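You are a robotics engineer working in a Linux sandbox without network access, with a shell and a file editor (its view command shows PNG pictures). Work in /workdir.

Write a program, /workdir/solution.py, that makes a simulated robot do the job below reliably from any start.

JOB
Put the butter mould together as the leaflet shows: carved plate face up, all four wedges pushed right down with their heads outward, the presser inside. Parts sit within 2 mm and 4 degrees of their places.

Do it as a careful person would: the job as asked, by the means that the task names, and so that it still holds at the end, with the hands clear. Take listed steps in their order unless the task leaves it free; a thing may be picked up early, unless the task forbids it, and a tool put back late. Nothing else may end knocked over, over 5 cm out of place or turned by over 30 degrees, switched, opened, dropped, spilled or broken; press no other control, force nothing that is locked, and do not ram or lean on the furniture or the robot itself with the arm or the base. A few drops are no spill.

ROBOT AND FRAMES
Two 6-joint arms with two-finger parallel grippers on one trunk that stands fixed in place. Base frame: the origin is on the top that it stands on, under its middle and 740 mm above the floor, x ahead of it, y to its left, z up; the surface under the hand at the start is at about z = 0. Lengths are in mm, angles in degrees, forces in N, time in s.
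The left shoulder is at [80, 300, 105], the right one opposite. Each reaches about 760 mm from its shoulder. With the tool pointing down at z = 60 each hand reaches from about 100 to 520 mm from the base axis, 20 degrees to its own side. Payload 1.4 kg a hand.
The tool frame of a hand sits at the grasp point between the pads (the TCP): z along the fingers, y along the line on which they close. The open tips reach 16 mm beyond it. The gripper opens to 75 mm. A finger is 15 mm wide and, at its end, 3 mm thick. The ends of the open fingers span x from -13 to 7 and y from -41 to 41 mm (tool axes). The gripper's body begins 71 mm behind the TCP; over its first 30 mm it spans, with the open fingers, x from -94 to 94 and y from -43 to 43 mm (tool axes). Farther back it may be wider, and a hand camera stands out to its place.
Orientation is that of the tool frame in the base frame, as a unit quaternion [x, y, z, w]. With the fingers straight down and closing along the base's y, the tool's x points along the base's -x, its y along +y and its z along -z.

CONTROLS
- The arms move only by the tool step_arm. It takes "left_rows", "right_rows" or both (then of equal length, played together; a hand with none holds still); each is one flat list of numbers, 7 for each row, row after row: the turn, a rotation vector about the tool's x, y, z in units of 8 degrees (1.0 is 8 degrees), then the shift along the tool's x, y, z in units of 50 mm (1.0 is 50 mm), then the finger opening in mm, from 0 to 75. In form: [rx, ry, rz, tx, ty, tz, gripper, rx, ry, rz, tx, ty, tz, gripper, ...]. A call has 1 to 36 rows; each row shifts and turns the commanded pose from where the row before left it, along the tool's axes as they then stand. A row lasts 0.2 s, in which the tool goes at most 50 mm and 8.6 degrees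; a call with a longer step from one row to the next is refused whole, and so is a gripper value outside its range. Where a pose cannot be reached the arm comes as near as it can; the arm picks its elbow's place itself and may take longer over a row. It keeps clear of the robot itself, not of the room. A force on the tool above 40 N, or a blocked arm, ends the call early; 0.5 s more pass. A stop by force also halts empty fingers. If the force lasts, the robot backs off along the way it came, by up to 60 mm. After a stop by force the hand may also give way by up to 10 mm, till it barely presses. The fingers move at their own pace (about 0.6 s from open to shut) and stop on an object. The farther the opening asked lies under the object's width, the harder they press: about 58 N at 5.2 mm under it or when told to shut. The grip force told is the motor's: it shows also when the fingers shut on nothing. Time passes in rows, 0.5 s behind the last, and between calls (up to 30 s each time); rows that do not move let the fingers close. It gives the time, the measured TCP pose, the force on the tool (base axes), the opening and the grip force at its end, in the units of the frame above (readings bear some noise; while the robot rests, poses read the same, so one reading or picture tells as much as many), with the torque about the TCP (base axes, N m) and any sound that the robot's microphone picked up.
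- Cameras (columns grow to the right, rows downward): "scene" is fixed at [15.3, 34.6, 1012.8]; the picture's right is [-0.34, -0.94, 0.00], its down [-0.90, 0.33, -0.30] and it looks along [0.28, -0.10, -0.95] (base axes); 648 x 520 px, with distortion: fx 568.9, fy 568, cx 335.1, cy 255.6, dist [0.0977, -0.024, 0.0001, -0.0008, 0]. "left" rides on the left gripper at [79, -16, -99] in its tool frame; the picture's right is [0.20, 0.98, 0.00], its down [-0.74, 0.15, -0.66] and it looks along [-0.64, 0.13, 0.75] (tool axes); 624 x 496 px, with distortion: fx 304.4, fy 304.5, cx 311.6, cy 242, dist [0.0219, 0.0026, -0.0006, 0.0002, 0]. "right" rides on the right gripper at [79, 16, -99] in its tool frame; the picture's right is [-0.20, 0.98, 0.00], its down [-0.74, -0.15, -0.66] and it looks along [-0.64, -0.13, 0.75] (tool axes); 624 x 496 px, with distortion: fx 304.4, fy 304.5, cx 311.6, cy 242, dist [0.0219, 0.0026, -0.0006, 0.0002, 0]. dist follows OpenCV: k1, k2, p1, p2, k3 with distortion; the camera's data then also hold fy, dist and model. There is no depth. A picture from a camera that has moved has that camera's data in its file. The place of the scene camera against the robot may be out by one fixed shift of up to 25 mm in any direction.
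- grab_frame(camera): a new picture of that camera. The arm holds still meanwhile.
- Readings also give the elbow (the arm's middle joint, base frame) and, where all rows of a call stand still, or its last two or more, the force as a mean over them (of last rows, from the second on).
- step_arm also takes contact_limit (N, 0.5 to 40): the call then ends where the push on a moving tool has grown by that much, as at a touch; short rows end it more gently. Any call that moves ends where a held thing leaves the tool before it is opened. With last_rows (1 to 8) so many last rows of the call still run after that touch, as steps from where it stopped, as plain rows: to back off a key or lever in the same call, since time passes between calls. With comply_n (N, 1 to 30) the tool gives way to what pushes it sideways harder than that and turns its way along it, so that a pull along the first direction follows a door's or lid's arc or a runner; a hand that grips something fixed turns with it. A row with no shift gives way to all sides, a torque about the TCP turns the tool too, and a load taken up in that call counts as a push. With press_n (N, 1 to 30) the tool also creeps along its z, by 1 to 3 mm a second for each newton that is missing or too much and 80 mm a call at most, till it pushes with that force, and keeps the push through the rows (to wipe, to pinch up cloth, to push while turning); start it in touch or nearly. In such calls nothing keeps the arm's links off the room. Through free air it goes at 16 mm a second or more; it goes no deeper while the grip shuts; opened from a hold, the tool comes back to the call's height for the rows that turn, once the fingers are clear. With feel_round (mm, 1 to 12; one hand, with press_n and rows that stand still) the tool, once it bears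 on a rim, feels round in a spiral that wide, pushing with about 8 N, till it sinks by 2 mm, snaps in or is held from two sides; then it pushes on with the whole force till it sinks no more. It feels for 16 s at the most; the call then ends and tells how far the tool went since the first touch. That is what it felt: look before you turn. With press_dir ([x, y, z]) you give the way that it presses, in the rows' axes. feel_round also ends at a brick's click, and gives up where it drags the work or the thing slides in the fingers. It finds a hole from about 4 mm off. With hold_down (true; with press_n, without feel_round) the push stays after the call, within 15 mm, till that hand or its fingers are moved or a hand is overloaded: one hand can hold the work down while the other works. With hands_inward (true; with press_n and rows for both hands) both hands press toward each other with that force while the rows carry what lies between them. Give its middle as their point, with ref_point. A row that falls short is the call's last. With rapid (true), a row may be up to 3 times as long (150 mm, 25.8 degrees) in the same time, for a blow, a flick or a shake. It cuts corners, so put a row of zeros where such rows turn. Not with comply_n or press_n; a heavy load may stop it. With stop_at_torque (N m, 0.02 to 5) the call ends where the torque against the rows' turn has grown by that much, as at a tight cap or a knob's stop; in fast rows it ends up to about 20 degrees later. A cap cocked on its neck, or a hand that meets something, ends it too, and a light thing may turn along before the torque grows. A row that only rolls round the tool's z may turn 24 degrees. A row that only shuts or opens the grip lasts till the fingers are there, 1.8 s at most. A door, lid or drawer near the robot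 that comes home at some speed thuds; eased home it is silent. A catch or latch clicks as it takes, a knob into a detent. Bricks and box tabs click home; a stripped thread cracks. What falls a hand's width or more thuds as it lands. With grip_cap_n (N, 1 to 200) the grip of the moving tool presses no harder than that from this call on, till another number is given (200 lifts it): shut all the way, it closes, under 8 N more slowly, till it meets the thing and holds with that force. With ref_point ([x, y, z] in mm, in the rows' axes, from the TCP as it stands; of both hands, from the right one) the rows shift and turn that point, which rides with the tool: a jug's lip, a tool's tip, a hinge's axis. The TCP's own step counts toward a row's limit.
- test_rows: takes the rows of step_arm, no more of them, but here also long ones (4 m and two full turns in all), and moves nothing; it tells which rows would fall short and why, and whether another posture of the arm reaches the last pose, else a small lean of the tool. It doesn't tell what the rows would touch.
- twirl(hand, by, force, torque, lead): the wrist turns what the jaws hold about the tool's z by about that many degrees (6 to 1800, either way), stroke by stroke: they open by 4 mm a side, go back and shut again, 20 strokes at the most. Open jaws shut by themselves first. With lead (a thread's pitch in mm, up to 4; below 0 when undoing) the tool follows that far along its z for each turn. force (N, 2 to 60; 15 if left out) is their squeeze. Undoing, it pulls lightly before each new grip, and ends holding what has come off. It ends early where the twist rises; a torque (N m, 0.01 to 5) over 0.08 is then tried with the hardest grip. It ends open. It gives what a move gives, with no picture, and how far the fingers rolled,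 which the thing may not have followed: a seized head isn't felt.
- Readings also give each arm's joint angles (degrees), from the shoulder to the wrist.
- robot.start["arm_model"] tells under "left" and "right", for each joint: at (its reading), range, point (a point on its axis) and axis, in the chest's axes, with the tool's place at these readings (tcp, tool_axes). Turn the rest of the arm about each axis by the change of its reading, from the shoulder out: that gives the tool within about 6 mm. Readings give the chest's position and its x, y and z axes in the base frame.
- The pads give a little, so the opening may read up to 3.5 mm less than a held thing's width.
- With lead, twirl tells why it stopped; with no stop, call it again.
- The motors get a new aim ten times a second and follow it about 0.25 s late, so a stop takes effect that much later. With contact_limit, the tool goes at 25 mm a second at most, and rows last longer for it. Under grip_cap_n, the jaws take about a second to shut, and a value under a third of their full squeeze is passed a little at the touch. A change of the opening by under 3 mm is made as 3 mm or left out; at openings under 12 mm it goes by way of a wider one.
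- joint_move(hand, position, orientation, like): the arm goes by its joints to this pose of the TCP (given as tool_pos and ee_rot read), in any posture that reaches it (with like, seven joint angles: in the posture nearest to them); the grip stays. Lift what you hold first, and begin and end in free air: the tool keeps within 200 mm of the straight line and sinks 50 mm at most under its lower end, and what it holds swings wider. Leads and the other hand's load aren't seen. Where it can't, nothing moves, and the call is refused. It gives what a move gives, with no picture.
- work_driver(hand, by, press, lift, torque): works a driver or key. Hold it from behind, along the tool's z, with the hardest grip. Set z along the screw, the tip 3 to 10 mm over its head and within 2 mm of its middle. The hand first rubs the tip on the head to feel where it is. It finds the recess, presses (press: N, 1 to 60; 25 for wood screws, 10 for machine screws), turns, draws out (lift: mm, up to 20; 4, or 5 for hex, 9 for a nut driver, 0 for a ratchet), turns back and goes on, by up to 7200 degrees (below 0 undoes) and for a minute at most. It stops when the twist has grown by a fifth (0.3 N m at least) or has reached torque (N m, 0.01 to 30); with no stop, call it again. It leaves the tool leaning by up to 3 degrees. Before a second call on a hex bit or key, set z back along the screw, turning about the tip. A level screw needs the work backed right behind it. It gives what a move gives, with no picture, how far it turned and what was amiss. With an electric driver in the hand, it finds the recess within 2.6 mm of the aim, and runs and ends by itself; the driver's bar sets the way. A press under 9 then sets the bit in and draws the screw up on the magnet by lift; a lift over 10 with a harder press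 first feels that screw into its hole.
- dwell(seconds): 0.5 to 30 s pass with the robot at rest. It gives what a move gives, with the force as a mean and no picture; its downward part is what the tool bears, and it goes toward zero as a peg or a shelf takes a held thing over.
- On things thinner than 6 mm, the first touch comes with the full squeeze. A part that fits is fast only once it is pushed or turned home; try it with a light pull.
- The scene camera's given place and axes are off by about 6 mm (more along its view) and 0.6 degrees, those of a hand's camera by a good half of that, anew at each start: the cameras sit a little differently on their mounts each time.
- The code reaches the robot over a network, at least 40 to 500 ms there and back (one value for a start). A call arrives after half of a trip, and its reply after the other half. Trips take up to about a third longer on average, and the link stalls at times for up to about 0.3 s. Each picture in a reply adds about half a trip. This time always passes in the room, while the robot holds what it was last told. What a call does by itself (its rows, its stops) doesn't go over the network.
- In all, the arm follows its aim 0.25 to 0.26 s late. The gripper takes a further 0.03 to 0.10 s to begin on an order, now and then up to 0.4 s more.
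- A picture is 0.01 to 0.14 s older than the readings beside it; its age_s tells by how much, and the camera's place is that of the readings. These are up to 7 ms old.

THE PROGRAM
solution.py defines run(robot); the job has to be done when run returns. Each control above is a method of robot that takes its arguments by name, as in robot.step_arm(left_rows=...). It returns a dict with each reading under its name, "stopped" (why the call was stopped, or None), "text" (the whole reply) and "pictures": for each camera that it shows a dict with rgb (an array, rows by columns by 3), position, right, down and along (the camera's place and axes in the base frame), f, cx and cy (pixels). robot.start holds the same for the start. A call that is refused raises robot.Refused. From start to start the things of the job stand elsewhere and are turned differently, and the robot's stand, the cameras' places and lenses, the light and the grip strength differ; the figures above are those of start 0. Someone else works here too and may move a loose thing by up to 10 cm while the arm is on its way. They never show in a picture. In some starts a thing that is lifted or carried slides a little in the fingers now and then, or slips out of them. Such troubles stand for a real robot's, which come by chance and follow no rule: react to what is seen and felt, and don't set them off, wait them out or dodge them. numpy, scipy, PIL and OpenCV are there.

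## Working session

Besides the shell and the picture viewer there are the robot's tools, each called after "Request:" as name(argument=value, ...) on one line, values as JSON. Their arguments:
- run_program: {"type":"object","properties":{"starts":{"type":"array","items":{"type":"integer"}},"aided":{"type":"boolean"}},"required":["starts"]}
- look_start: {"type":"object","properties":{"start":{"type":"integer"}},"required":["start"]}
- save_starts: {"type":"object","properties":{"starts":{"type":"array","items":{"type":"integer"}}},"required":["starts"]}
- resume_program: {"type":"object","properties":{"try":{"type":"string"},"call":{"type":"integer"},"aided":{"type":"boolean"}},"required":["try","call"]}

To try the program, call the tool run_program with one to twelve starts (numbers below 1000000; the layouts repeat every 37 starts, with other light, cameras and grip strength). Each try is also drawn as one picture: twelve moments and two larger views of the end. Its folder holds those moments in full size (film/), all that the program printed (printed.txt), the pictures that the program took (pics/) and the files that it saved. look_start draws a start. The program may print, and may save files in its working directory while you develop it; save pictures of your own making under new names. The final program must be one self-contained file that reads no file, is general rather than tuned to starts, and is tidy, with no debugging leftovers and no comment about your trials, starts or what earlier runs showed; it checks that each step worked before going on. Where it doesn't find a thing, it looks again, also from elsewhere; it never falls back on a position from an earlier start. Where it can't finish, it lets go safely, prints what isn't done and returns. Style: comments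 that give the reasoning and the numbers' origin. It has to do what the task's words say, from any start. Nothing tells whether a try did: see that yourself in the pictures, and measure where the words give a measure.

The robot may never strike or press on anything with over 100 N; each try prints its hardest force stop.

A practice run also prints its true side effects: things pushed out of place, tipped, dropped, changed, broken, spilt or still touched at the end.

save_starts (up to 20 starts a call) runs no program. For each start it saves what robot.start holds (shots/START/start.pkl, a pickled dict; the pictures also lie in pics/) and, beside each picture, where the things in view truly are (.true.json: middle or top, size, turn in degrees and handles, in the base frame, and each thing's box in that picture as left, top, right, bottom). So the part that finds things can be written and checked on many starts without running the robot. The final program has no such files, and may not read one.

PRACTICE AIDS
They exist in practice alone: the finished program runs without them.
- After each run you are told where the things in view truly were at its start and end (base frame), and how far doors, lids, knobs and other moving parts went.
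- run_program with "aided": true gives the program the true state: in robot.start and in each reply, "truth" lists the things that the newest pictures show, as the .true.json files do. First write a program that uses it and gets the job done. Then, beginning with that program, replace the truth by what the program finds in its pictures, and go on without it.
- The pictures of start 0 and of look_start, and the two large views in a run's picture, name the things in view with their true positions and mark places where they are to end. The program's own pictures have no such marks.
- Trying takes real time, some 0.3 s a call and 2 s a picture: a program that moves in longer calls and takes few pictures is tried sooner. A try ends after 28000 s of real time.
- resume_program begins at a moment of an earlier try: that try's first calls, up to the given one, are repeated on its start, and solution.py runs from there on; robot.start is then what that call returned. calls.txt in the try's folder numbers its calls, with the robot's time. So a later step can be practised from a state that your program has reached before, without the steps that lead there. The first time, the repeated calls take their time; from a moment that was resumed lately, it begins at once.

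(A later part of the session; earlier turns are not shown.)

View /workdir/v/m.jpg

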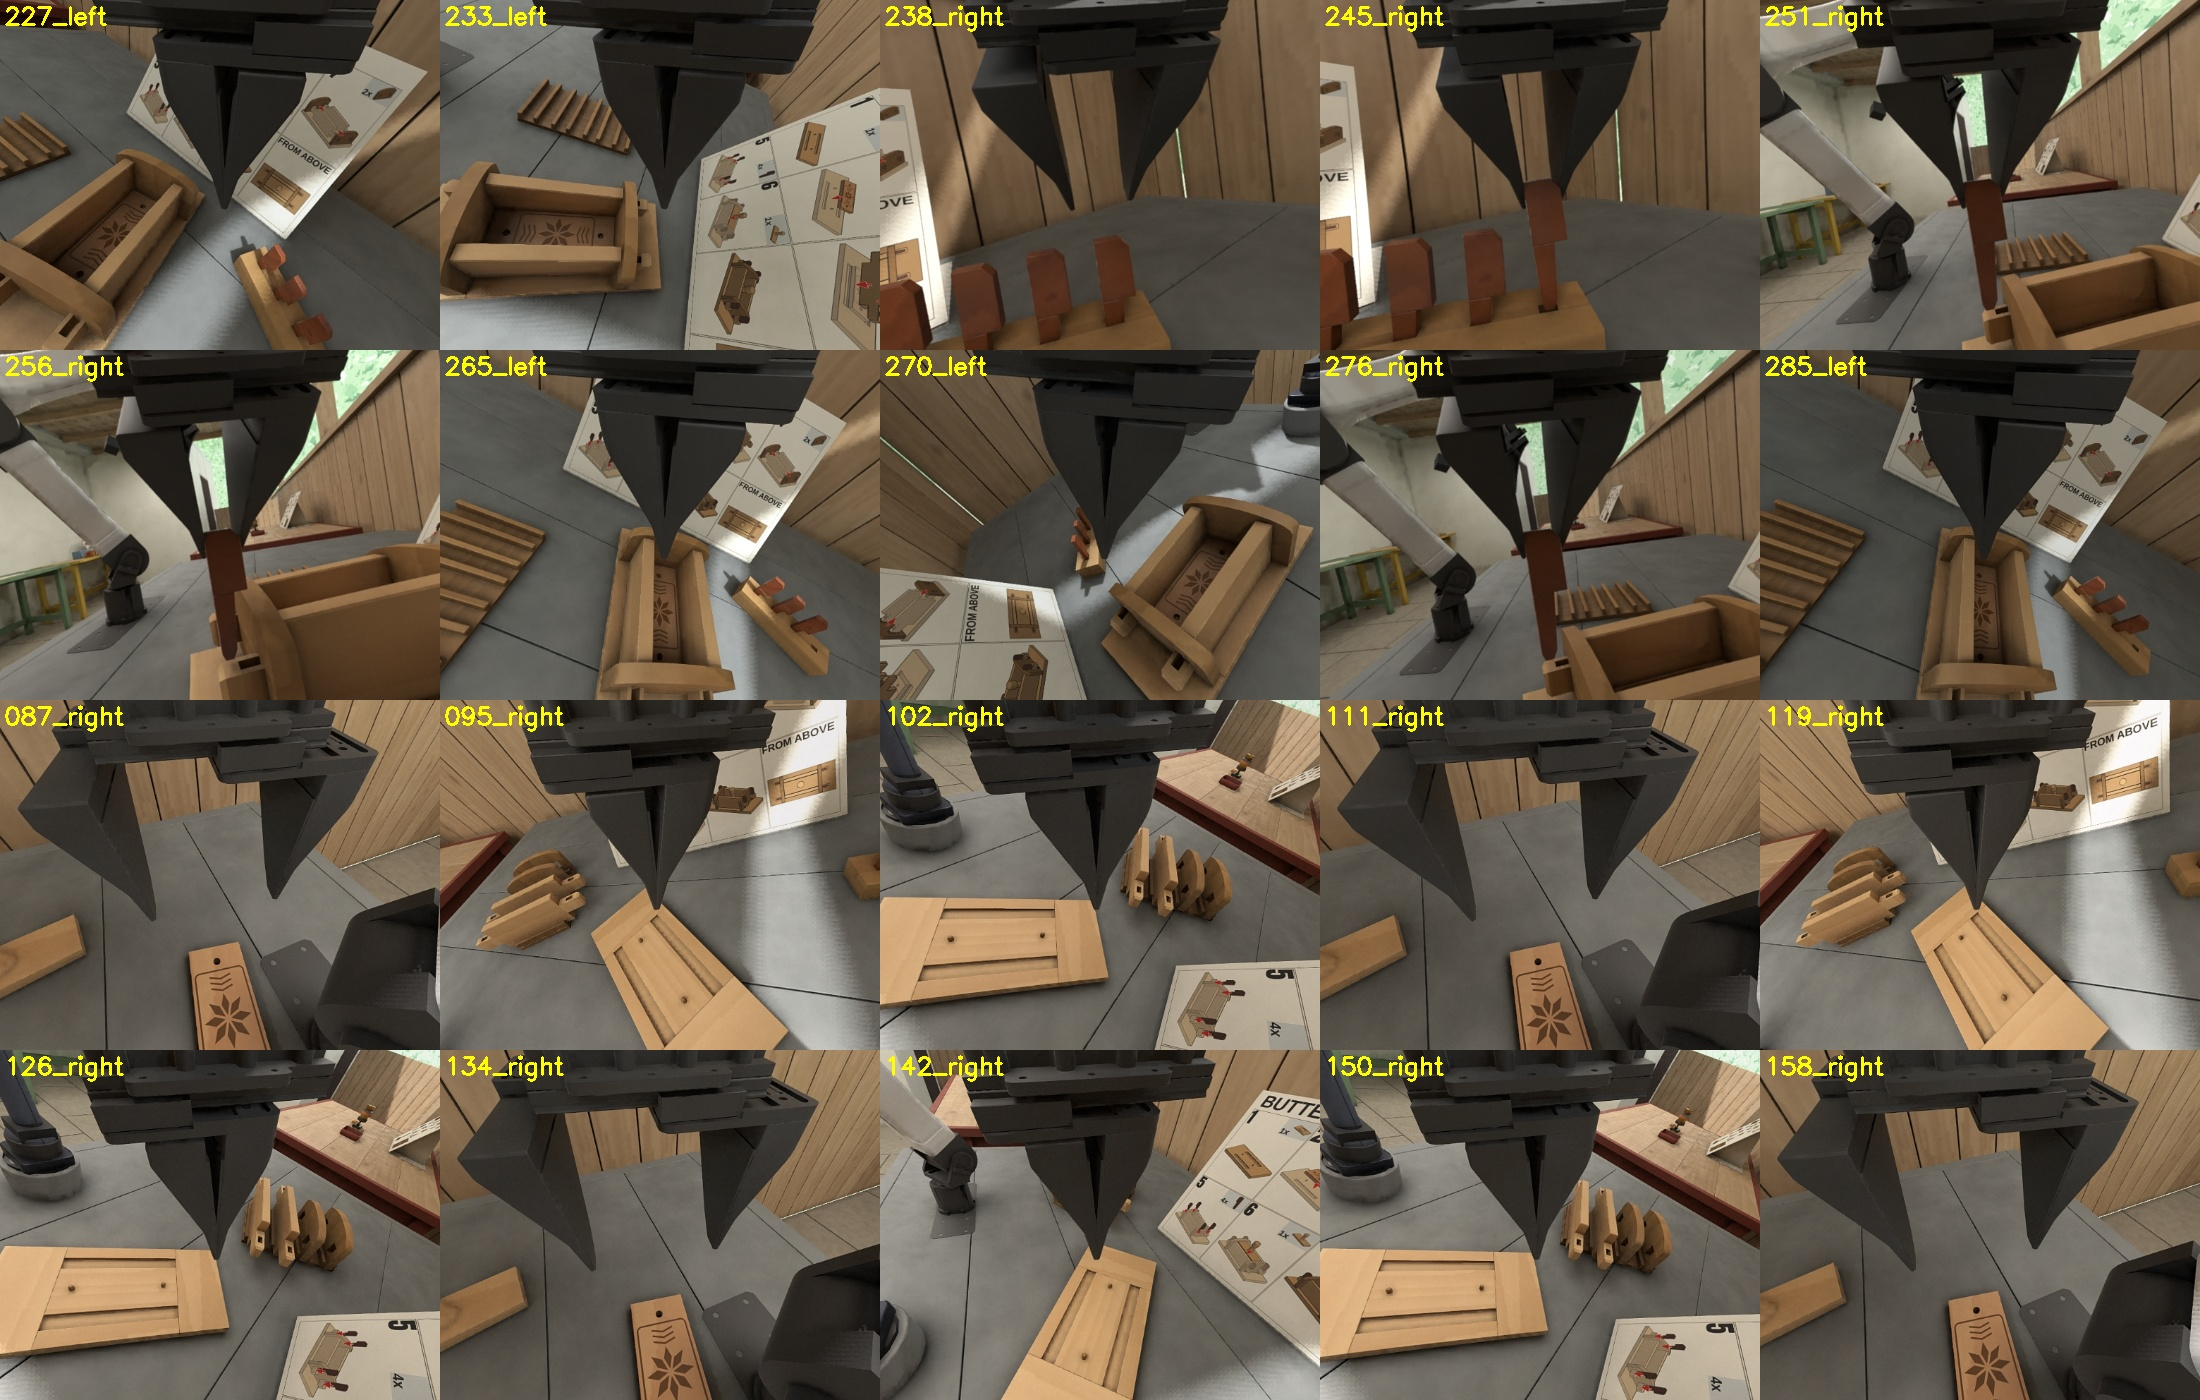

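```bash
cd /workdir; ls dev/src; cat dev/src/60_bench.py
```

```text
10_geometry.py
15_shapes.py
20_kinematics.py
30_vision.py
35_woodmap.py
37_space.py
40_world.py
50_hand.py
60_bench.py
70_plan.py
80_job.py

# ---------------------------------------------------------------------------
# The bench: two hands, the things, looking at them and getting past them
# ---------------------------------------------------------------------------

STOCK = {"board": 1, "plate": 1, "side": 2, "end": 2, "wedge": 4, "presser": 1, "block": 1, "rack": 1}
PARKED = np.array([40.0, -30.0, 95.0, 85.0, 0.0, 0.0])  # folded over its foot and swung aside (left arm)
# The walls stand beyond the work, and as a rule the leaflet too, so no hand swings about farther out than this.
AHEAD, ASIDE = 490.0, 640.0
# Shares of a thing's edges that are found where they are expected. A right
# pose gives about 0.85, and a wrong one seldom more than 0.4.
SURE, GOOD, FAIR, SEEN = 0.9, 0.72, 0.65, 0.58
# More doubt to try where a thing may have been nudged, sit askew on its seat, or have slid between the pads.
NUDGED = [np.array([8, 8, 0, 0, 0, 3])]
ASKEW = [np.array([4, 4, 6, 5, 5, 4])]
SLID = [np.array([3, 0.3, 3, 0.5, 4, 0.5]), np.array([10, 0.5, 10, 1, 15, 1])]
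# The fingers fill a picture's lower middle, so what is looked at goes above or beside them (degrees, cost).
AIMS = [(21, 0, 0), (14, 25, 6), (14, -25, 6), (28, 0, 12)]
# First what the parked arms hide from the scene camera, then the middle of the work space, then all round it.
SURVEY = [(280, 400), (280, -400), (330, 0), (420, 250), (420, -250), (280, 600), (260, -560), (540, 0), (160, 0),
          (500, 450), (480, -450), (720, 0)]
# A part that falls may bounce farther than one hunt reaches.
BOUNCES = [(0, 0), (0, 120), (0, -120), (-100, 0), (100, 0)]
# Seconds; three times what the job takes when all goes well. Going on after that is more likely to harm than help.
PATIENCE = 2400


def flat(mm, degrees):
    """The doubt about a thing that lies on something level."""
    return np.array([mm, mm, 0, 0, 0, degrees])


def parked(hand):
    return PARKED * [SIGN[hand.side], 1, 1, 1, 1, 1]


def trespasses(hand, points):
    """Whether points of a hand come where the other arm parks."""
    return bool(np.any((points[:, 0] < 275) & (SIGN[hand.side] * points[:, 1] < -250)))


class ThingFit(Fit):
    """The fit of some things, or else of the fingers, to a picture of a hand's camera."""

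    def __init__(self, view, hand, fitted=(), around=()):
        self.belief, self.things = hand.belief, [*fitted, *(thing for thing in around if thing not in fitted)]
        hands = list(dict.fromkeys([hand, *(thing.parent for thing in self.things if thing.held)]))
        keys = [hand.mount, *dict.fromkeys([*fitted, *(thing.root for thing in fitted)])]
        keys += [key for h in hands for key in (h.offsets, h.slack) if fitted]
        self.gain = self.belief.whiten(keys)
        items = [Item(thing.solid, thing in fitted) for thing in self.things]
        items += [Item(solid, not fitted and solid is not BODY, False, 1.2) for _ in hands for solid in GRIPPER]

        def poses_of(x):
            values = self.belief.tried(keys, self.gain @ x)
            poses = [thing.pose(values) for thing in self.things] + [T for h in hands for T in h.gripper(values)]
            return [inv(hand.camera(values)) @ poses]

        super().__init__([view], items, poses_of, self.gain.shape[1])

    def tally(self, things=None):
        """How many edge points of these things, or of all, were found, and how many are in sight."""
        chosen = slice(None) if things is None else [self.things.index(thing) for thing in things]
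        return self.found[chosen].sum(), self.count[chosen].sum()

    def share(self, things=None):
        found, count = self.tally(things)
        return found / max(count, 1)

    def merit(self):
        found, count = self.tally()
        return found - (count - found)

    def accept(self):
        self.belief.absorb(self.gain, self.x, self.information)


class Bench:
    def __init__(self, robot):
        self.robot, self.belief = robot, Belief()
        self.values = self.belief.values
        self.hands = [Hand(robot, side, self.belief) for side in SIGN]
        self.things = [self.belief.enrol(Thing(kind, self.values)) for kind, n in STOCK.items() for _ in range(n)]
        self.board, self.block, self.rack = (self.all(kind)[0] for kind in ("board", "block", "rack"))
        self.leaflet = find_leaflet(View(robot.start["pictures"]["scene"]))
        # With the leaflet side on, the robot stands at the top's narrow end, between its edge and the wall's shelves.
        self.aside = 380.0 if self.leaflet is not None and abs(self.leaflet[1, 1]) > 0.7 else ASIDE
        self.in_vain = []   # the camera poses from which a close look showed nothing
        self.missed = []    # where the hand's body was when its fingers missed a part
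        self.random = np.random.default_rng(0)
        for part, pose in zip(self.all("side") + self.all("end"), PLACES_IN_RACK):
            self.put(part, self.rack, pose, np.array([2, 0.7, 0.2, 1, 0.1, 0.5]))
        for part, pose in zip(self.all("wedge"), PLACES_IN_BLOCK):
            self.put(part, self.block, pose, np.array([1, 0.5, 0.5, 1, 1.5, 1.5]))
        for hand in self.hands:
            # The open fingers' outlines show how the camera sits on the hand.
            fit = ThingFit(hand.lens, hand).search().polish()
            if fit.share() > SEEN:
                fit.accept()

    def all(self, kind):
        return [thing for thing in self.things if thing.kind == kind]

    def late(self):
        return max(hand.time for hand in self.hands) - self.robot.start["t"] > PATIENCE

    def group(self, head):
        """A thing with all that stands in or on it."""
        return [thing for thing in self.things if head in (thing, thing.parent)]

    def put(self, thing, parent, pose, spread):
        thing.parent = parent
        if isinstance(parent, Thing):
            thing.home = parent, pose
        self.belief.declare(thing, pose, spread)

    # -- looking ------------------------------------------------------------

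    def in_view(self, view, hand):
        eye = inv(hand.camera())
        found = []
        for thing in self.things:
            if thing.known:
                points = apply(eye @ thing.pose(), thing.solid.points[::5])
                if np.any((points[:, 2] > 30) & view.shows(view.project(points), -30)):
                    found.append(thing)
        return found

    def look(self, hand, doubtful=(), view=None, patient=False):
        """Takes a picture and corrects what is known.

        Returns for each thing whether it is where it was expected, as far as the
        picture tells. A loose thing that plainly is not, is forgotten, unless the look is patient.
        """
        view = view or hand.picture()
        things, groups, verdicts = self.in_view(view, hand), {}, {}
        for thing in things:
            groups.setdefault(thing if thing in doubtful else thing.root, []).append(thing)
        for head in groups:
            if head.root is head:
                self.belief.loosen(head, np.full(6, 0.15) if head.held else flat(0.2, 0.05))

        def note(fit, head):
            for thing in groups[head]:
                found, count = fit.tally([thing])
                if count >= 25 and not 0.3 < found / count < 0.5:
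                    verdicts[thing] = bool(found / count >= 0.5)
            found, count = fit.tally(groups[head])
            verdicts.pop(head, None)
            # A loose thing is not given up for a near miss on a few edges, as at the picture's rim.
            grace = 15 if head.parent is None and head not in doubtful else 0
            if count >= 25 and found > SEEN * count or count >= 50 and found < SEEN * count - grace:
                verdicts[head] = bool(found > SEEN * count)

        # What stands where it was shows where the camera is; the rest is then sought one by one.
        steady = [head for head in groups if not head.held and head not in doubtful]
        while steady:
            fit = ThingFit(view, hand, [thing for head in steady for thing in groups[head]], things).search().polish()
            poor = [head for head in steady if fit.share(groups[head]) < GOOD and fit.tally(groups[head])[1] >= 10]
            if not poor:
                if fit.tally()[0] >= 25:
                    fit.accept()
                    for head in steady:
                        note(fit, head)
                break
            steady = [head for head in steady if head not in poor]
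        for head in sorted(groups, key=lambda thing: thing.root is not thing or thing.held):
            if head not in steady:
                note(self.follow_up(view, hand, head, groups[head], things), head)
        for head in groups:
            if head.parent is None and verdicts.get(head) is False and not patient:
                head.forget()
        return verdicts

    def follow_up(self, view, hand, head, group, things):
        """Fits a group where it is expected, then with more doubt; that must fit clearly better to count."""
        before, best = self.belief.state(), None
        for doubt in [np.zeros(6), *(SLID if head.held else ASKEW if head.parent else NUDGED)]:
            self.belief.restore(before)
            self.belief.loosen(head, doubt)
            fit = ThingFit(view, hand, group, things).search()
            fit = (fit.search(6) if doubt.any() else fit).polish()
            if best is None or fit.merit() > best.merit() + max(20, 0.15 * best.tally()[1]):
                best, state = fit, self.belief.state()
            if best.share() > SURE or best.tally()[1] < 25:
                break
        self.belief.restore(before)
        if best.share() > SEEN and best.tally()[1] >= 25:
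            self.belief.restore(state)
            best.accept()
        return best

    def sight(self, hand, q, thing):
        """How many edge points of a thing and its parts a hand would see from these joint angles."""
        now, hand.q = hand.q, q
        fit = ThingFit(hand.lens, hand, self.group(thing), self.group(hand.load))
        edges, hand.q = Edges(hand.lens, fit.items, fit.poses[0], 3), now
        return len(edges.points)

    # -- searching ----------------------------------------------------------

    def missing(self):
        return [thing for thing in self.things if thing.root is thing and not thing.known]

    def view_point(self, point, distance, slant=0, used=()):
        """Brings a camera to look at a point from about that far and that slant, unlike the cameras in used.

        Returns its hand, if one can and there is still time.
        """
        if self.late():
            return None
        ways = np.array(list(itertools.product(range(0, 360, 30), range(0, 65, 10), range(0, 360, 20),
                                               (0.85, 1.0, 1.3, 1.7, 2.2))))
        eyes = np.tile(np.eye(4), (len(ways), 1, 1))
        eyes[:, :3, :3] = Rotation.from_euler("ZYZ", ways[:, :3], degrees=True).as_matrix()
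        eyes[:, :3, 3] = (*point, 30) + eyes[:, :3, 2] * distance * ways[:, 3:]
        alike = sum(np.exp(15 * (eyes[:, :3, 2] @ unit(camera[:3, 3] - (*point, 30)) - 1)) for camera in used)
        options = []
        for hand, (up, aside, penalty) in itertools.product([hand for hand in self.hands if not hand.load], AIMS):
            tools = eyes @ DOWN @ inv(self.values[hand.mount] @ rx(up) @ ry(aside))
            joints, rooms = hand.joints(tools)
            costs = (np.abs(ways[:, 1] - slant) + 60 * np.abs(ways[:, 3] - 1) + np.abs(joints[:, 4:]).sum(1) / 15
                     + norm(point - foot_of(hand.side)[:2]) / 15 + 100 * alike + penalty)
            # Turned inward by over 70 degrees, an arm may be held back from the camera pole.
            usable = (rooms > 4) & (SIGN[hand.side] * joints[:, 0] > -70)
            options += [(costs[k], hand, tools[k], joints[k]) for k in np.flatnonzero(usable)]
        points, safe = {hand: self.moving_points(hand) for hand in self.hands}, self.safe_height()
        for _, hand, tool, q in sorted(options, key=lambda option: option[0]):
            there = apply(tool, points[hand])
            if there[:, 2].min() > safe and self.in_free_air(hand, there):
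                self.park(self.other(hand))
                hand.opening = 0.0
                self.cross(hand, q, settle=True)
                return hand
        return None

    def likely_places(self, view, hand, low=(120, -700), high=(820, 780)):
        """(score, thing, pose) for the missing things in a picture of a hand or of the scene, the best first."""
        if hand:
            self.look(hand, view=view)
            known = ThingFit(view, hand, around=self.in_view(view, hand))
            wood = WoodMap(view, hand.camera(), known.items, known.poses[0], low, high)
        else:
            # The scene camera may be out by 25 mm, so the known things get a wide berth.
            known = [thing for thing in self.things if thing.known]
            wood = WoodMap(view, view.given, [Item(thing.solid, grow=15.0) for thing in known],
                           [inv(view.given) @ thing.pose() for thing in known], low, high)
        places = []
        for root in self.missing():
            group = self.group(root)
            for rest in RESTS[root.kind]:
                poses = [thing.pose({**self.values, root: rest}) for thing in group]
                places += [(score, root, pose @ rest)
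                           for score, pose in wood.places([thing.solid for thing in group], poses, 4)]
        return sorted(places, key=lambda place: -place[0])

    def identify(self, point, size, slant, lenient):
        """Looks closely at a point and takes the missing thing that fits best there, if any does.

        If lenient, a lost holder is known by its own edges, since what stood on it may have been knocked about.
        """
        hand = self.view_point(point, 210 + 1.4 * size, slant, self.in_vain[-4:])
        if not hand:
            return
        view = hand.picture()
        places = self.likely_places(view, hand, point - 70, point + 70)
        before, best, state, untidy = self.belief.state(), None, None, False
        for score, root, pose in places:
            if score > max(1.35, places[0][0] - 0.3) and root.kind not in TOPPLING:
                # Till the arm's errors are known, the place may be some centimetres off.
                self.belief.declare(root, pose, flat(40, 8))
                things = self.in_view(view, hand)
                fit = ThingFit(view, hand, [thing for thing in things if thing.root is root], things)
                fit.search(12).search(6).search(3).polish()
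                # Plate and presser have the same outline, but only the plate is carved.
                right_kind = root.kind not in ("plate", "presser") or \
                    looks_carved(view, fit.poses[0][0]) == (root.kind == "plate")
                # From some sides the edges of the thin plate run together.
                enough = FAIR if root.kind == "plate" else GOOD
                alone = lenient and root.last_place is not None
                found, count = fit.tally([thing for thing in things if thing is root and alone])
                if right_kind and max(fit.share(), found / max(count, 150)) > enough \
                        and (best is None or fit.merit() > best.merit()):
                    best, state, untidy = fit, self.belief.state(), fit.share() <= enough
                self.belief.restore(before)
        if best:
            self.belief.restore(state)
            best.accept()
            if untidy:
                self.hunt(best.things[0].root.pose()[:2, 3])
        else:
            self.in_vain.append(hand.camera())

    def hunt(self, point):
        """Looks at a point from four sides, and finds the parts that have fallen or been knocked askew there."""
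        shots = []
        for _ in range(4):
            if hand := self.view_point(point, 300, 25, [shot.camera for shot in shots]):
                view = hand.picture()
                self.look(hand, view=view, patient=True)
                shots.append(Shot(view, hand.camera(), hand.gripper()))
        if len(shots) > 1:
            self.sort_out(shots, point)

    def sort_out(self, shots, point):
        """Tries the lost parts where they last stood and where the shots' edges suggest, and takes the best fits."""
        def around(*but):
            return [thing for thing in self.obstacles(but) if norm(thing.pose()[:2, 3] - point) < 300]

        def has_room(part, pose):
            # The block's shape lacks its slots.
            ignore = [self.block] if part.kind == "wedge" and pose[2, 2] > 0.97 else []
            core = apply(pose, part.solid.core)
            return self.clearance(core, ignore, 0.0) > -2 and core[:, 2].min() > -4

        for part in around():
            pinned = part.kind in HOLDERS or part.kind == "plate" and part.parent is self.board and part.seat
            if not pinned and norm(part.pose()[:2, 3] - point) < 130:
                fit = StereoFit(shots, part.solid, part.pose(), around(part))
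                if fit.count[0] > 100 and (fit.share < SEEN or not part.solid.covers(part.pose(), fit.pose, 3)):
                    part.forget()
        while lost := [part for part in self.missing() if part.kind not in HOLDERS and part.last_place is not None]:
            fits = []
            for part in {part.kind: part for part in lost}.values():
                poses = [like.home[0].pose() @ like.home[1] for like in lost
                         if like.kind == part.kind and like.home and like.home[0].known]
                for pose in EdgeSpace(shots, around(), point, part.kind == "wedge").poses(part.solid)[:400]:
                    if len(poses) < 12 and not any(part.solid.covers(other, pose, 5) for other in poses) \
                            and has_room(part, pose):
                        poses.append(pose)
                fits += [(StereoFit(shots, part.solid, pose, around()), part) for pose in poses]
            fits = [(fit, part) for fit, part in fits
                    if fit.share > FAIR and fit.count[0] > 100 and has_room(part, fit.pose)]
            if not fits:
                return
            fit, part = max(fits, key=lambda pair: pair[0].merit)
            self.lay(part, self.right_way_up(part, fit.pose, shots))

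    @staticmethod
    def right_way_up(part, pose, shots):
        """A side or the plate has the same outline upside down."""
        if part.kind not in ("side", "plate"):
            return pose
        # A side that has toppled has its foot nearer to where it stood.
        flip = shift(*part.solid.middle) @ rx(180) @ shift(*-part.solid.middle)
        up, down = sorted((pose, pose @ flip), key=lambda T: norm(T[:2, 3] - part.last_place) - 200 * T[2, 2])
        blank = part.kind == "plate" and not any(looks_carved(shot.view, inv(shot.camera) @ up) for shot in shots)
        return down if blank else up

    def lay(self, part, pose):
        """Takes a part to be at about this pose: in or on a holder, flat on the table, or leaning."""
        middle, lowest = apply(pose, part.solid.middle), apply(pose, part.solid.corners)[:, 2].min()
        for holder in self.obstacles():
            over = apply(inv(holder.pose()), middle)
            if holder.kind in HOLDERS and holder.solid.depth(np.array([*over[:2], 2])) < 0:
                return self.put(part, holder, inv(holder.pose()) @ pose, np.full(6, 1.5))
        for rest, half in itertools.product(RESTS[part.kind], (0,) if part.kind == "wedge" else (0, 180)):
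            spot = pose @ rz(half) @ inv(rest)
            if lowest < 5 and spot[2, 2] > 0.995:
                level = rz(yaw_of(spot)) @ rest
                level[:2, 3] += (middle - apply(level, part.solid.middle))[:2]
                return self.put(part, None, level, flat(2, 2))
        return self.put(part, None, shift(z=-lowest * (lowest < 5)) @ pose, np.full(6, 1.5))

    def search(self, wanted):
        """Finds the things whose places are not known; it is a setback if a wanted one stays lost.

        A part that was lost is hunted for round where it was last. Then the scene camera, and the hands from
        here and there, give leads. A thing in full view scores about 1.8; a second round, from lower down,
        takes up weaker leads for the wanted things.
        """
        def points():
            yield None
            yield from [thing.last_place for thing in self.missing() if thing.last_place is not None]
            # No two rounds look from the same places.
            yield from SURVEY + self.random.uniform(-30, 30, 2)

        for sought, slant, enough, kinds in ((self.things, 0, 1.6, TOPPLING),
                                             (wanted, 30, 1.42, (*TOPPLING, "plate", "presser"))):
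            for thing, step in itertools.product(sought, BOUNCES):
                if not thing.known and thing.root.kind in kinds and thing.last_place is not None:
                    self.hunt(thing.last_place + step)
            for point in points():
                if all(thing.known for thing in sought):
                    return
                tried = []
                for score, root, pose in self.leads(point, slant):
                    lead = apply(pose, root.solid.middle)[:2]
                    if score > enough and not root.known and all(norm(lead - other) > 80 for other in tried) \
                            and self.clearance(np.array([[*lead, 5]])) > 5:
                        tried.append(lead)
                        if root.kind in TOPPLING:
                            self.hunt(lead)
                        else:
                            self.identify(lead, root.solid.radius, slant + 25, lenient=slant > 0)
        for thing in wanted:
            if not thing.known:
                raise Setback(f"the {thing.root.kind} is nowhere to be seen")

    def leads(self, point, slant):
        """Likely places round a point, or all over the table as the scene camera shows it."""
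        if point is None:
            for hand in self.hands:
                self.park(hand)
            return self.likely_places(View(self.robot.grab_frame(camera="scene")["pictures"]["scene"]), None)
        hand = self.view_point(point, 400, slant)
        return self.likely_places(hand.picture(), hand) if hand else []

    # -- keeping clear ------------------------------------------------------

    def other(self, hand):
        return self.hands[hand is self.hands[0]]

    def obstacles(self, ignore=()):
        return [thing for thing in self.things if thing.known and not thing.root.held and thing not in ignore]

    def clearance(self, points, ignore=(), far=40.0):
        """The least distance of points from the things that are not held, up to far."""
        least = far
        for solid, pose in [(STAND, np.eye(4)), *((thing.solid, thing.pose()) for thing in self.obstacles(ignore))]:
            local = apply(inv(pose), points)
            near = local[np.all((local > solid.corners.min(0) - least) & (local < solid.corners.max(0) + least), -1)]
            if len(near):
                least = min(least, solid.depth(near).min())
        return least

    def off_leaflet(self, points):
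        """The scene camera tells the leaflet's place only to about 30 mm."""
        return self.leaflet is None or LEAFLET.depth(apply(inv(self.leaflet), points)).min() > 45

    def in_free_air(self, hand, points):
        return points[:, 0].max() < AHEAD and np.abs(points[:, 1]).max() < self.aside \
            and not trespasses(hand, points) and STAND.depth(points).min() > 15 and self.off_leaflet(points)

    def safe_height(self):
        """20 mm over the tallest thing; a seated wedge, at 95 mm, is taller than any loose part."""
        return 20 + max([95, *(apply(thing.pose(), thing.solid.corners)[:, 2].max() for thing in self.obstacles())])

    def moving_points(self, hand):
        """Points on a hand and on what it carries, in the tool's frame."""
        carried = self.group(hand.load) if hand.load else []
        return np.vstack([hand.points(hand.gap if hand.load else max(hand.gap, hand.opening))]
                         + [apply(inv(hand.pose()) @ thing.pose(), thing.solid.points[::3]) for thing in carried])

    def way_up(self, hand, tool):
        """The joints' path straight up from a pose, till the hand and its load are over everything."""
        path, points, safe = [], self.moving_points(hand), self.safe_height()
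        for height in np.arange(0, 400, 8.0):
            q = hand.lifted(tool, height)
            if q is None:
                break
            path.append(q)
            if apply(hand.pose(q=q), points)[:, 2].min() > safe:
                break
        if not path:
            raise Setback("out of reach")
        return path

    def cross(self, hand, goal, settle=False):
        """Lifts the hand and takes it to these joint angles, folding the arm as far as a safe swing needs."""
        up, points, safe = self.way_up(hand, hand.pose()), self.moving_points(hand), self.safe_height()
        start = up[-1]
        short = np.abs(goal - start).max() < 12
        for fold in np.arange(0, 1.01, 0.1):
            a, b = (q + fold * (PARKED - q) * [0, 1, 1, 1, 0, 0] for q in (start, goal))
            swept = np.vstack([apply(hand.pose(q=q), points) for q in np.linspace(a, b, 12)])
            if short or (swept[:, 2].min() > safe - 5 and self.in_free_air(hand, swept)):
                break
        legs = [np.linspace(p, q, int(np.abs(q - p).max() / 3) + 2) for p, q in ((start, a), (a, b), (b, goal))]
        hand.follow(np.vstack([up, *legs]), settle=settle)

    def park(self, hand):
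        if np.abs(hand.q - parked(hand)).max() > 5:
            self.cross(hand, parked(hand))

    def go_above(self, hand, tool):
        """Takes the hand to a safe height over a pose, with the other one out of its way."""
        self.park(self.other(hand))
        self.cross(hand, self.way_up(hand, tool)[-1], settle=True)
```

```bash
cd /workdir; cat dev/src/80_job.py | head -420
```

```text
# ---------------------------------------------------------------------------
# Handling one part
# ---------------------------------------------------------------------------

# The doubt about a part's pose between the pads just after the grip (mm, degrees).
IN_HAND = np.array([0.8, 0.5, 0.6, 1.0, 0.8, 0.8])
# How far a seated part can lie off its place, by the play of its joint; the presser has twice as much.
PLAY = np.array([0.6, 0.6, 0.15, 0.4, 0.3, 0.4])
PRESS = 4.0  # mm beyond a touch; the soft arm then presses with about 1 N for each


def watch(bench, hand, *things):
    """Looks, and breaks off if one of these things is not where it should be."""
    verdicts = bench.look(hand)
    for thing in filter(None, things):
        if not thing.known or verdicts.get(thing) is False and thing.root is thing:
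            raise Setback(f"the {thing.kind} is not where it was")
    return verdicts


def approach(bench, hand, part, grip):
    """Brings the hand down to a pose on a part, looking on the way."""
    planned = part.pose()
    hand.opening = grip.opening
    bench.go_above(hand, planned @ grip.pose)
    # First the fingertips are still over the part, then they are round it.
    for height in (OVER, 5):
        watch(bench, hand, part)
        if norm((part.pose() - planned)[:3, 3]) > 25:
            raise Setback(f"the {part.kind} has been moved")
        hand.sink(part.pose() @ grip.pose, height, settle=height == 5)
    watch(bench, hand, part)
    hand.move(part.pose() @ grip.pose, speed=CREEP, shaking=True)


def close_on(bench, hand, part, grip):
    error = vector_of(inv(hand.pose()) @ part.pose() @ grip.reach.pose)
    hand.grip(0)
    # The pads give, so the opening reads up to 3.5 mm less than the part is wide.
    if not -4 < hand.gap - grip.width < 2.5:
        hand.grip(grip.opening)
        bench.missed.append(apply(hand.pose(), BODY.middle))
        if not part.held:
            part.forget()
        raise Setback(f"the fingers missed the {part.kind}")
    if part.taken_from is None:
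        part.taken_from = part.pose()
    # The pads centre the part and square it up; only its error along them remains.
    bench.put(part, hand, pose_of(error * [1, 0, 1, 0, 1, 0]) @ inv(grip.pose), IN_HAND)
    hand.load, hand.load_gap, part.seat, part.grip = part, hand.gap, None, grip


def grasp(bench, plan):
    approach(bench, plan.hand, plan.part, plan.grip.reach)
    close_on(bench, plan.hand, plan.part, plan.grip)


def comes_along(bench, hand, holder, lift):
    """Whether a picture shows the holder carried along by that move of the hand, rather than where it stood."""
    view, before, fits = hand.picture(), bench.belief.state(), []
    for pose, doubt in ((holder.pose(), np.zeros(6)), (lift @ holder.pose(), np.full(6, 3.0))):
        bench.values[holder] = pose
        bench.belief.loosen(holder, doubt)
        fits.append(ThingFit(view, hand, bench.group(holder), bench.in_view(view, hand)).search().search(6).polish())
        bench.belief.restore(before)
    return fits[1].share() > GOOD and fits[1].merit() > fits[0].merit() + 20


def leaning_inward(wedge):
    """The move that leans a wedge toward the middle of its block, by the 4 degrees of play in its slot.

    Cocked the other way, it jams, and the harder the more of the block's weight hangs on it.
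    """
    mouth = wedge.pose() @ shift(5, 0, 24)
    inward = np.sign(apply(inv(mouth), wedge.home[0].pose()[:3, 3])[0])
    return mouth @ ry(4 * inward) @ inv(mouth)


def take(bench, plan):
    hand, part, holder = plan.hand, plan.part, plan.part.parent
    in_slot = holder is bench.block and not part.fallen
    grasp(bench, plan)
    start = hand.pose()
    eased = leaning_inward(part) @ start if in_slot else start
    hand.move(eased, shift(*LIFT[part.kind] * way_off(start)) @ eased, speed=2 * CREEP, shaking=True)
    if holder:
        bench.belief.loosen(holder, flat(1.5, 0.7))
    if in_slot and comes_along(bench, hand, holder, hand.pose() @ inv(eased)):
        hand.move(start, speed=CREEP, shaking=True)
        hand.load = None
        bench.put(part, *part.home, np.full(6, 1.5))
        hand.grip(plan.grip.opening)
        raise Setback("the wedge sticks in its block")
    watch(bench, hand, part)


def hand_over(bench, plan):
    """Holds the part out between the arms, takes it with the other hand, and withdraws the first."""
    taker, giver, part = plan.hand, plan.part.parent, plan.part
    bench.park(taker)
    bench.cross(giver, giver.joints(plan.pose @ inv(bench.values[part]))[0], settle=True)
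    bench.look(giver)
    taker.opening = plan.grip.opening
    try:
        taker.follow(way_to_meeting(taker, part.pose() @ plan.grip.pose), FAST / 2, settle=True)
        for back in (OVER, 5, 0):
            if bench.look(taker).get(part) is False:
                raise Setback(f"the {part.kind} is not where the other hand should hold it")
            taker.move(part.pose() @ plan.grip.pose @ shift(z=-back), settle=back > 0, shaking=back == 0)
        opening = part.grip.opening
        close_on(bench, taker, part, plan.grip)
        giver.load = None
        giver.grip(opening)
    finally:
        leaving = giver if taker.load else taker
        tool = leaving.pose()
        leaving.move(tool @ shift(z=-STAND_OFF))
        leaving.follow(way_to_meeting(leaving, tool)[::-1], FAST / 2)
    watch(bench, taker, part)


def size_up(bench, hand, holder, tool):
    """Where the load will hide the holder, looks at that from a little way off first."""
    over = bench.way_up(hand, tool)[-1]
    best, most, points = None, 2 * bench.sight(hand, over, holder), bench.moving_points(hand)
    for angle in range(0, 360, 30) if most < 700 else ():
        q, room = hand.joints(shift(*apply(rz(angle), (120, 0, 0))) @ hand.pose(q=over))
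        if room > 2 and bench.in_free_air(hand, apply(hand.pose(q=q), points)):
            most, best = max((most, best), (bench.sight(hand, q, holder), q), key=lambda option: option[0])
    if best is not None:
        bench.park(bench.other(hand))
        bench.cross(hand, best, settle=True)
        watch(bench, hand, holder)


def bring(bench, plan):
    """Takes the held part to its seat's gate."""
    hand, seat = plan.hand, plan.seat
    planned = seat.frame()
    if seat.holder:
        size_up(bench, hand, seat.holder, plan.tool(shift(*seat.hover)))
    bench.go_above(hand, plan.tool(shift(*seat.hover)))
    watch(bench, hand, plan.part, seat.holder)
    if norm((seat.frame() - planned)[:3, 3]) > 25:
        raise Setback("the board has been moved")
    hand.sink(plan.tool(shift(*seat.hover)), 0, settle=True)
    watch(bench, hand, plan.part, seat.holder)
    if seat.holder:
        steer(bench, plan, seat.gate, 1.0)


def steer(bench, plan, step, within):
    """Moves the held part to this shift from its seat, looking and correcting till it is within so many mm."""
    for _ in range(3):
        plan.hand.move(plan.tool(shift(*step)), settle=True)
        watch(bench, plan.hand, plan.part, plan.seat.holder)
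        miss = plan.miss()
        if norm(miss[:2] - step[:2]) < within and abs(miss[2] - step[2]) < 2 and abs(miss[5]) < 0.6:
            break


def rub(plan, step, reach):
    """Rubs the part to and fro on the rim that it stands on, tipped so that its leading edge can drop in."""
    centre, goals = shift(*plan.pose[:3, 3]), []
    step = shift(*step[:2], plan.miss()[2] - PRESS)
    # A wedge has millimetres of play along its mortise, so it need only go across.
    for angle in (90, 270) if plan.part.kind == "wedge" else (90, 270, 0, 180, 90):
        tipped = centre @ rz(angle) @ shift(reach) @ ry(1.5) @ rz(-angle) @ inv(centre)
        goals.append(plan.tool(step @ tipped))
    plan.hand.move(*goals, plan.tool(step), speed=CREEP, shaking=True)


def lower_in(bench, plan):
    """Lowers the part in short steps; where one gains nothing, the part stands on a rim."""
    hand, seat = plan.hand, plan.seat
    # Friction on the rim bends the soft wrist by up to 10 mm before the part slides at all.
    reaches = [4, 7, 10, 13]
    # Heights are known to about 2 mm, and matter less once the rim is far behind.
    down = seat.last + 2 + seat.rim / 10
    while (height := plan.miss()[2]) > down:
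        goal = max(height - (7 if height > seat.rim - 5 else 15), seat.last or -PRESS)
        step = seat.gate * np.clip(goal / seat.gate[2], 0, 1)
        hand.move(plan.tool(shift(*step[:2], height - 1)), plan.tool(shift(*step[:2], goal)), speed=CREEP, shaking=True)
        if plan.miss()[2] > max(height - 2, down):
            # A wedge that sticks when it is well past the rim is let go there, and pushed down later.
            if seat.last and height < seat.rim - 8:
                break
            if not reaches:
                raise Setback(f"the {plan.part.kind} does not go in")
            rub(plan, step, reaches.pop(0))
            bench.belief.loosen(seat.holder, flat(1.0, 0.3))
            watch(bench, hand, plan.part, seat.holder)
        if norm(plan.miss()[:2] - step[:2]) > 6:
            raise Setback(f"the {plan.part.kind} has gone down beside its seat")
    if plan.part.kind == "presser":
        # It has 2 mm of play each way, and only now shows in one picture with the walls round it.
        steer(bench, plan, np.array([0, 0, max(height, 1) + 4]), 0.6)
    if not seat.last:
        hand.move(plan.tool(shift(z=min(height, 3) - PRESS)), speed=CREEP, shaking=True)


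def slide_on(bench, plan):
    """Slides an end over both tenons, and then up to the sides' shoulders."""
    hand, out, centre = plan.hand, np.sign(plan.pose[0, 3]), shift(*plan.pose[:3, 3])

    def push(*steps, pitch=0.0):
        hand.move(*(plan.tool(shift(*step) @ centre @ ry(-pitch) @ inv(centre)) for step in steps),
                  speed=CREEP, shaking=True)
        # The board is loose, and the sides rock in their grooves at a touch.
        bench.belief.loosen(bench.board, flat(2.0, 0.7))
        for side in bench.all("side"):
            bench.belief.loosen(side, np.array([0.3, 0.1, 0.2, 2.5, 0.3, 0.1]))
        watch(bench, hand, plan.part, bench.board)
        return plan.miss()

    # The mortises fit from the board's height to 1.2 mm over it, and a touch tells that height best.
    miss = push((plan.miss()[0], 0, -PRESS))
    level, lag, pitch = miss[2] + 0.6, np.zeros(3), 0.0
    hand.move(plan.tool(shift(miss[0], 0, level)), settle=True)
    # The tenons' tips meet the end at 40 mm, and at 24 they are through.
    for x in (24, 24, -3, -3, -3, -3):
        if x == 24 and out * miss[0] < 33:
            continue
        goal = np.array([out * x, 0, level])
        miss = push(np.array([miss[0] - out, 0, level]) - lag, goal - lag, pitch=pitch)
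        if out * miss[0] < 0.8:
            return
        if out * miss[0] > 36 and lag.any():
            raise Setback("the end does not find the tenons")
        # Friction holds the end back and bends the wrist; the next push makes up for both.
        lag += np.clip(0.6 * (miss[:3] - goal), (-5, -1.5, 0), (5, 1.5, 0))
        pitch = np.clip(pitch + 0.8 * miss[4], -4, 4)


def set_down(bench, plan):
    plan.hand.move(plan.tool(shift(*plan.seat.gate)), settle=True)
    # The arm's errors leave the top's height in doubt by a few millimetres.
    plan.hand.move(plan.tool(shift(z=-PRESS - 2)), speed=CREEP, shaking=True)


def release(bench, plan):
    """Lets go, lifts the hand, and tells whether the part is seen in its place."""
    hand, part, seat = plan.hand, plan.part, plan.seat
    hand.relax()
    hand.load = None
    # A wedge drops its last 15 mm, or may stick on the way.
    doubt = np.array([1.5, 1.5, 2 + seat.last / 3, 1.5, 1.5, 1.5]) if seat.holder else flat(5, 3)
    bench.put(part, seat.holder, plan.pose, doubt)
    hand.grip(min(75, part.grip.width + 14))
    hand.follow(bench.way_up(hand, hand.pose()), SLOW)
    hand.grip(75)
    if bench.look(hand, [part]).get(part) is False and part.known:
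        part.forget()
    if not part.known:
        raise Setback(f"the {part.kind} is not where it was put")
    if seat.holder and not plan.done():
        return
    if seat.holder and not seat.last:
        bench.put(part, seat.holder, plan.pose, PLAY * (2 if part.kind == "presser" else 1))
    part.seat = seat


def push_home(bench, wedge, force):
    """Pushes a wedge down with the shut fingertips, and tells whether it is then seen to be right down."""
    costs = np.maximum(access(bench, wedge, [wedge.pose()], [wedge], PUSHES),
                       strain(bench, wedge, [wedge.pose() @ shift(z=-force)], PUSHES))
    h, g = np.unravel_index((costs + [push.cost for push in PUSHES]).argmin(), costs.shape)
    if not np.isfinite(costs[h, g]):
        raise Setback("no hand can push the wedge")
    hand, plan = bench.hands[h], Plan(0, bench.hands[h], wedge, PUSHES[g], wedge.seat, wedge.seat.poses[0])
    approach(bench, hand, wedge, plan.grip)
    hand.move(bench.board.pose() @ plan.pose @ shift(z=-force) @ plan.grip.pose, speed=CREEP)
    if plan.miss()[2] > 5:
        # A wedge that stood high is now to be sought where the fingertips have got to.
        bench.put(wedge, bench.board, inv(bench.board.pose()) @ hand.pose() @ inv(plan.grip.pose), np.full(6, 2.0))
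    hand.move(shift(z=25) @ hand.pose())
    bench.belief.loosen(wedge, np.array([1, 0.5, 1 + abs(plan.miss()[2]), 1, 1, 1]))
    bench.belief.loosen(bench.board, flat(1.0, 0.3))
    hand.follow(bench.way_up(hand, hand.pose()), 2 * SLOW)
    hand.grip(75)
    verdicts = bench.look(hand, [wedge])
    return wedge.known and verdicts.get(wedge) is not False and plan.miss()[2] < 1.5


def carry(bench, plan):
    if isinstance(plan, Handover):
        hand_over(bench, plan)
    elif not plan.seat:
        take(bench, plan)
    else:
        if plan.part.parent is bench.board and plan.begun():
            grasp(bench, plan)
        else:
            if not plan.part.held:
                take(bench, plan)
            bring(bench, plan)
        (set_down if not plan.seat.holder else slide_on if plan.part.kind == "end" else lower_in)(bench, plan)
        release(bench, plan)


def draw_out(plan):
    plan.hand.move(*(plan.tool(shift(*step)) for step in (plan.seat.gate, plan.seat.hover)),
                   speed=2 * CREEP, shaking=True)


def recover(bench, plan):
    """After a setback: draws a held part out of its seat, and lifts the hands."""
    seat = getattr(plan, "seat", None)
    for hand in bench.hands:
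        for _ in range(4):
            try:
                if hand.load:
                    hand.grip(0)   # shows whether the fingers still hold anything
                if seat and seat.holder and seat.holder.known and plan.part is hand.load \
                        and norm(plan.miss()[:3]) < norm(seat.gate):
                    draw_out(plan)
                hand.follow(bench.way_up(hand, hand.pose()), 2 * SLOW)
                break
            except Setback:
                continue


# ---------------------------------------------------------------------------
# The job
# ---------------------------------------------------------------------------

MOST_MOVES = 70                 # the job takes 14 when all goes well
MOST_REPEATS = 5
PUSH_FORCES = (10, 10, 18, 26)  # N; a wedge that is not down is pushed again, and harder


class Job:
    """The leaflet's steps. What to do next follows from what is seen, so any mishap is simply made good."""

    def __init__(self, robot):
        self.bench = Bench(robot)
        self.steps = mould_seats(self.bench.board)
        self.pushes = dict.fromkeys(self.bench.all("wedge"), 0)
        self.firm = set()   # the wedges that are right down
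        self.plan, self.surveyed = None, False

    def carry_out(self, plan):
        self.plan = plan
        carry(self.bench, plan)

    def empty_hands(self, keep=()):
        for hand in self.bench.hands:
            if hand.load and hand.load not in keep:
                self.carry_out(putting_down(self.bench, hand.load))

    def undone(self):
        """The seats of each step that is not complete."""
        self.firm, block = {wedge for wedge in self.firm if wedge.seat}, self.bench.block
        if block.taken_from is not None and self.steps[-1][0].kind != "block":
            self.steps.append([table_seat(block, block.taken_from)])
        return [seats for seats in self.steps if any(
            part.seat not in seats or part.kind == "wedge" and part not in self.firm
            for part in self.bench.all(seats[0].kind))]

    def inspect(self):
        """Looks at the mould from all sides; a part that is not where it should be loses its seat."""
        bench, presser = self.bench, self.bench.all("presser")[0]
        for _ in range(3):
            bench.search([bench.board])
            bench.hunt(bench.board.pose()[:2, 3])
            # In a corner the presser is 2.4 mm off the middle; 2 are allowed, and four pictures err by up to 0.7.
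            if not presser.seat or norm(bench.values[presser][:2, 3]) < 1.3:
                break
            self.carry_out(next_plan(bench, [presser], [presser.seat]))

    def unlock_sides(self):
        """Takes an end off again, since a side has to be moved; tells whether there was one."""
        bench = self.bench
        if any(wedge.seat for wedge in bench.all("wedge")):
            raise Setback("a side is out of place, but wedged in")
        plan = part_way_in(bench, bench.all("end"), self.steps[2])
        if plan:
            self.empty_hands()
            self.plan = plan
            grasp(bench, plan)
            draw_out(plan)
            bench.belief.loosen(bench.board, flat(2.0, 0.7))
            self.inspect()
        return plan is not None

    def advance(self, seats):
        """Makes one move of a step."""
        bench, kind, self.plan = self.bench, seats[0].kind, None
        parts = bench.all(kind)
        self.empty_hands([part.root for part in parts])
        bench.search([bench.board, *parts])
        for part, seat in itertools.product(parts, seats):
            if seat.holder and not part.seat and not part.held \
                    and any(Plan(0, None, part, None, seat, pose).done() for pose in seat.poses):
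                part.seat = seat
                return
        if waiting := [part for part in parts if part.seat not in seats]:
            if kind == "side" and self.unlock_sides():
                return
            free = [seat for seat in seats if all(seat is not part.seat for part in parts)]
            self.carry_out(next_plan(bench, waiting, free))
            # A fallen part may have leant on what was taken.
            for part in waiting:
                if part.known and part.fallen and not part.held:
                    part.forget()
            # A side may ride on the end of its groove, or be pushed there by an end; that hardly shows from above.
            if kind in ("side", "end") and self.plan.part.parent is bench.board:
                self.inspect()
            return
        wedge = next(part for part in parts if part not in self.firm)
        if self.pushes[wedge] == len(PUSH_FORCES):
            raise Setback("a wedge does not go right down")
        self.pushes[wedge] += 1
        if push_home(bench, wedge, PUSH_FORCES[self.pushes[wedge] - 1]):
            self.firm.add(wedge)

    def work(self):
        """Goes on till the mould is together; returns the reason if it has to give up."""
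        trouble, troubles, remedies = "a part does not stay in its place", [], []
```

```bash
cd /workdir; cat dev/src/80_job.py | tail -n +421
```

```text
        for _ in range(MOST_MOVES):
            if self.bench.late() and self.undone():
                break
            try:
                if not self.surveyed:
                    self.bench.search(self.bench.things)
                    self.surveyed = True
                while remedies:
                    remedies.pop(0)()
                if not self.undone():
                    self.inspect()
                if not self.undone():
                    return None
                self.advance(self.undone()[0])
            except (Setback, np.linalg.LinAlgError) as reason:
                recover(self.bench, self.plan)
                trouble = str(reason)
                troubles.append((trouble, sum(thing.seat is not None for thing in self.bench.things)))
                if (repeats := troubles.count(troubles[-1])) > MOST_REPEATS:
                    break
                # The same trouble at the same stage may mean that an earlier part is out of place, or the grip bad.
                remedies = [self.inspect, self.empty_hands][:repeats - 1]
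        return trouble

    def withdraw(self):
        """Puts down whatever is still held, and parks both arms."""
        for hand in self.bench.hands:
            for _ in range(3):
                try:
                    if hand.load:
                        self.carry_out(putting_down(self.bench, hand.load))
                    self.bench.park(hand)
                    break
                except Setback:
                    recover(self.bench, None)


def run(robot):
    job = Job(robot)
    trouble = job.work()
    job.withdraw()
    if trouble:
        print(f"Not done, because {trouble}. Not in place:", ", ".join(seats[0].kind for seats in job.undone()))
```

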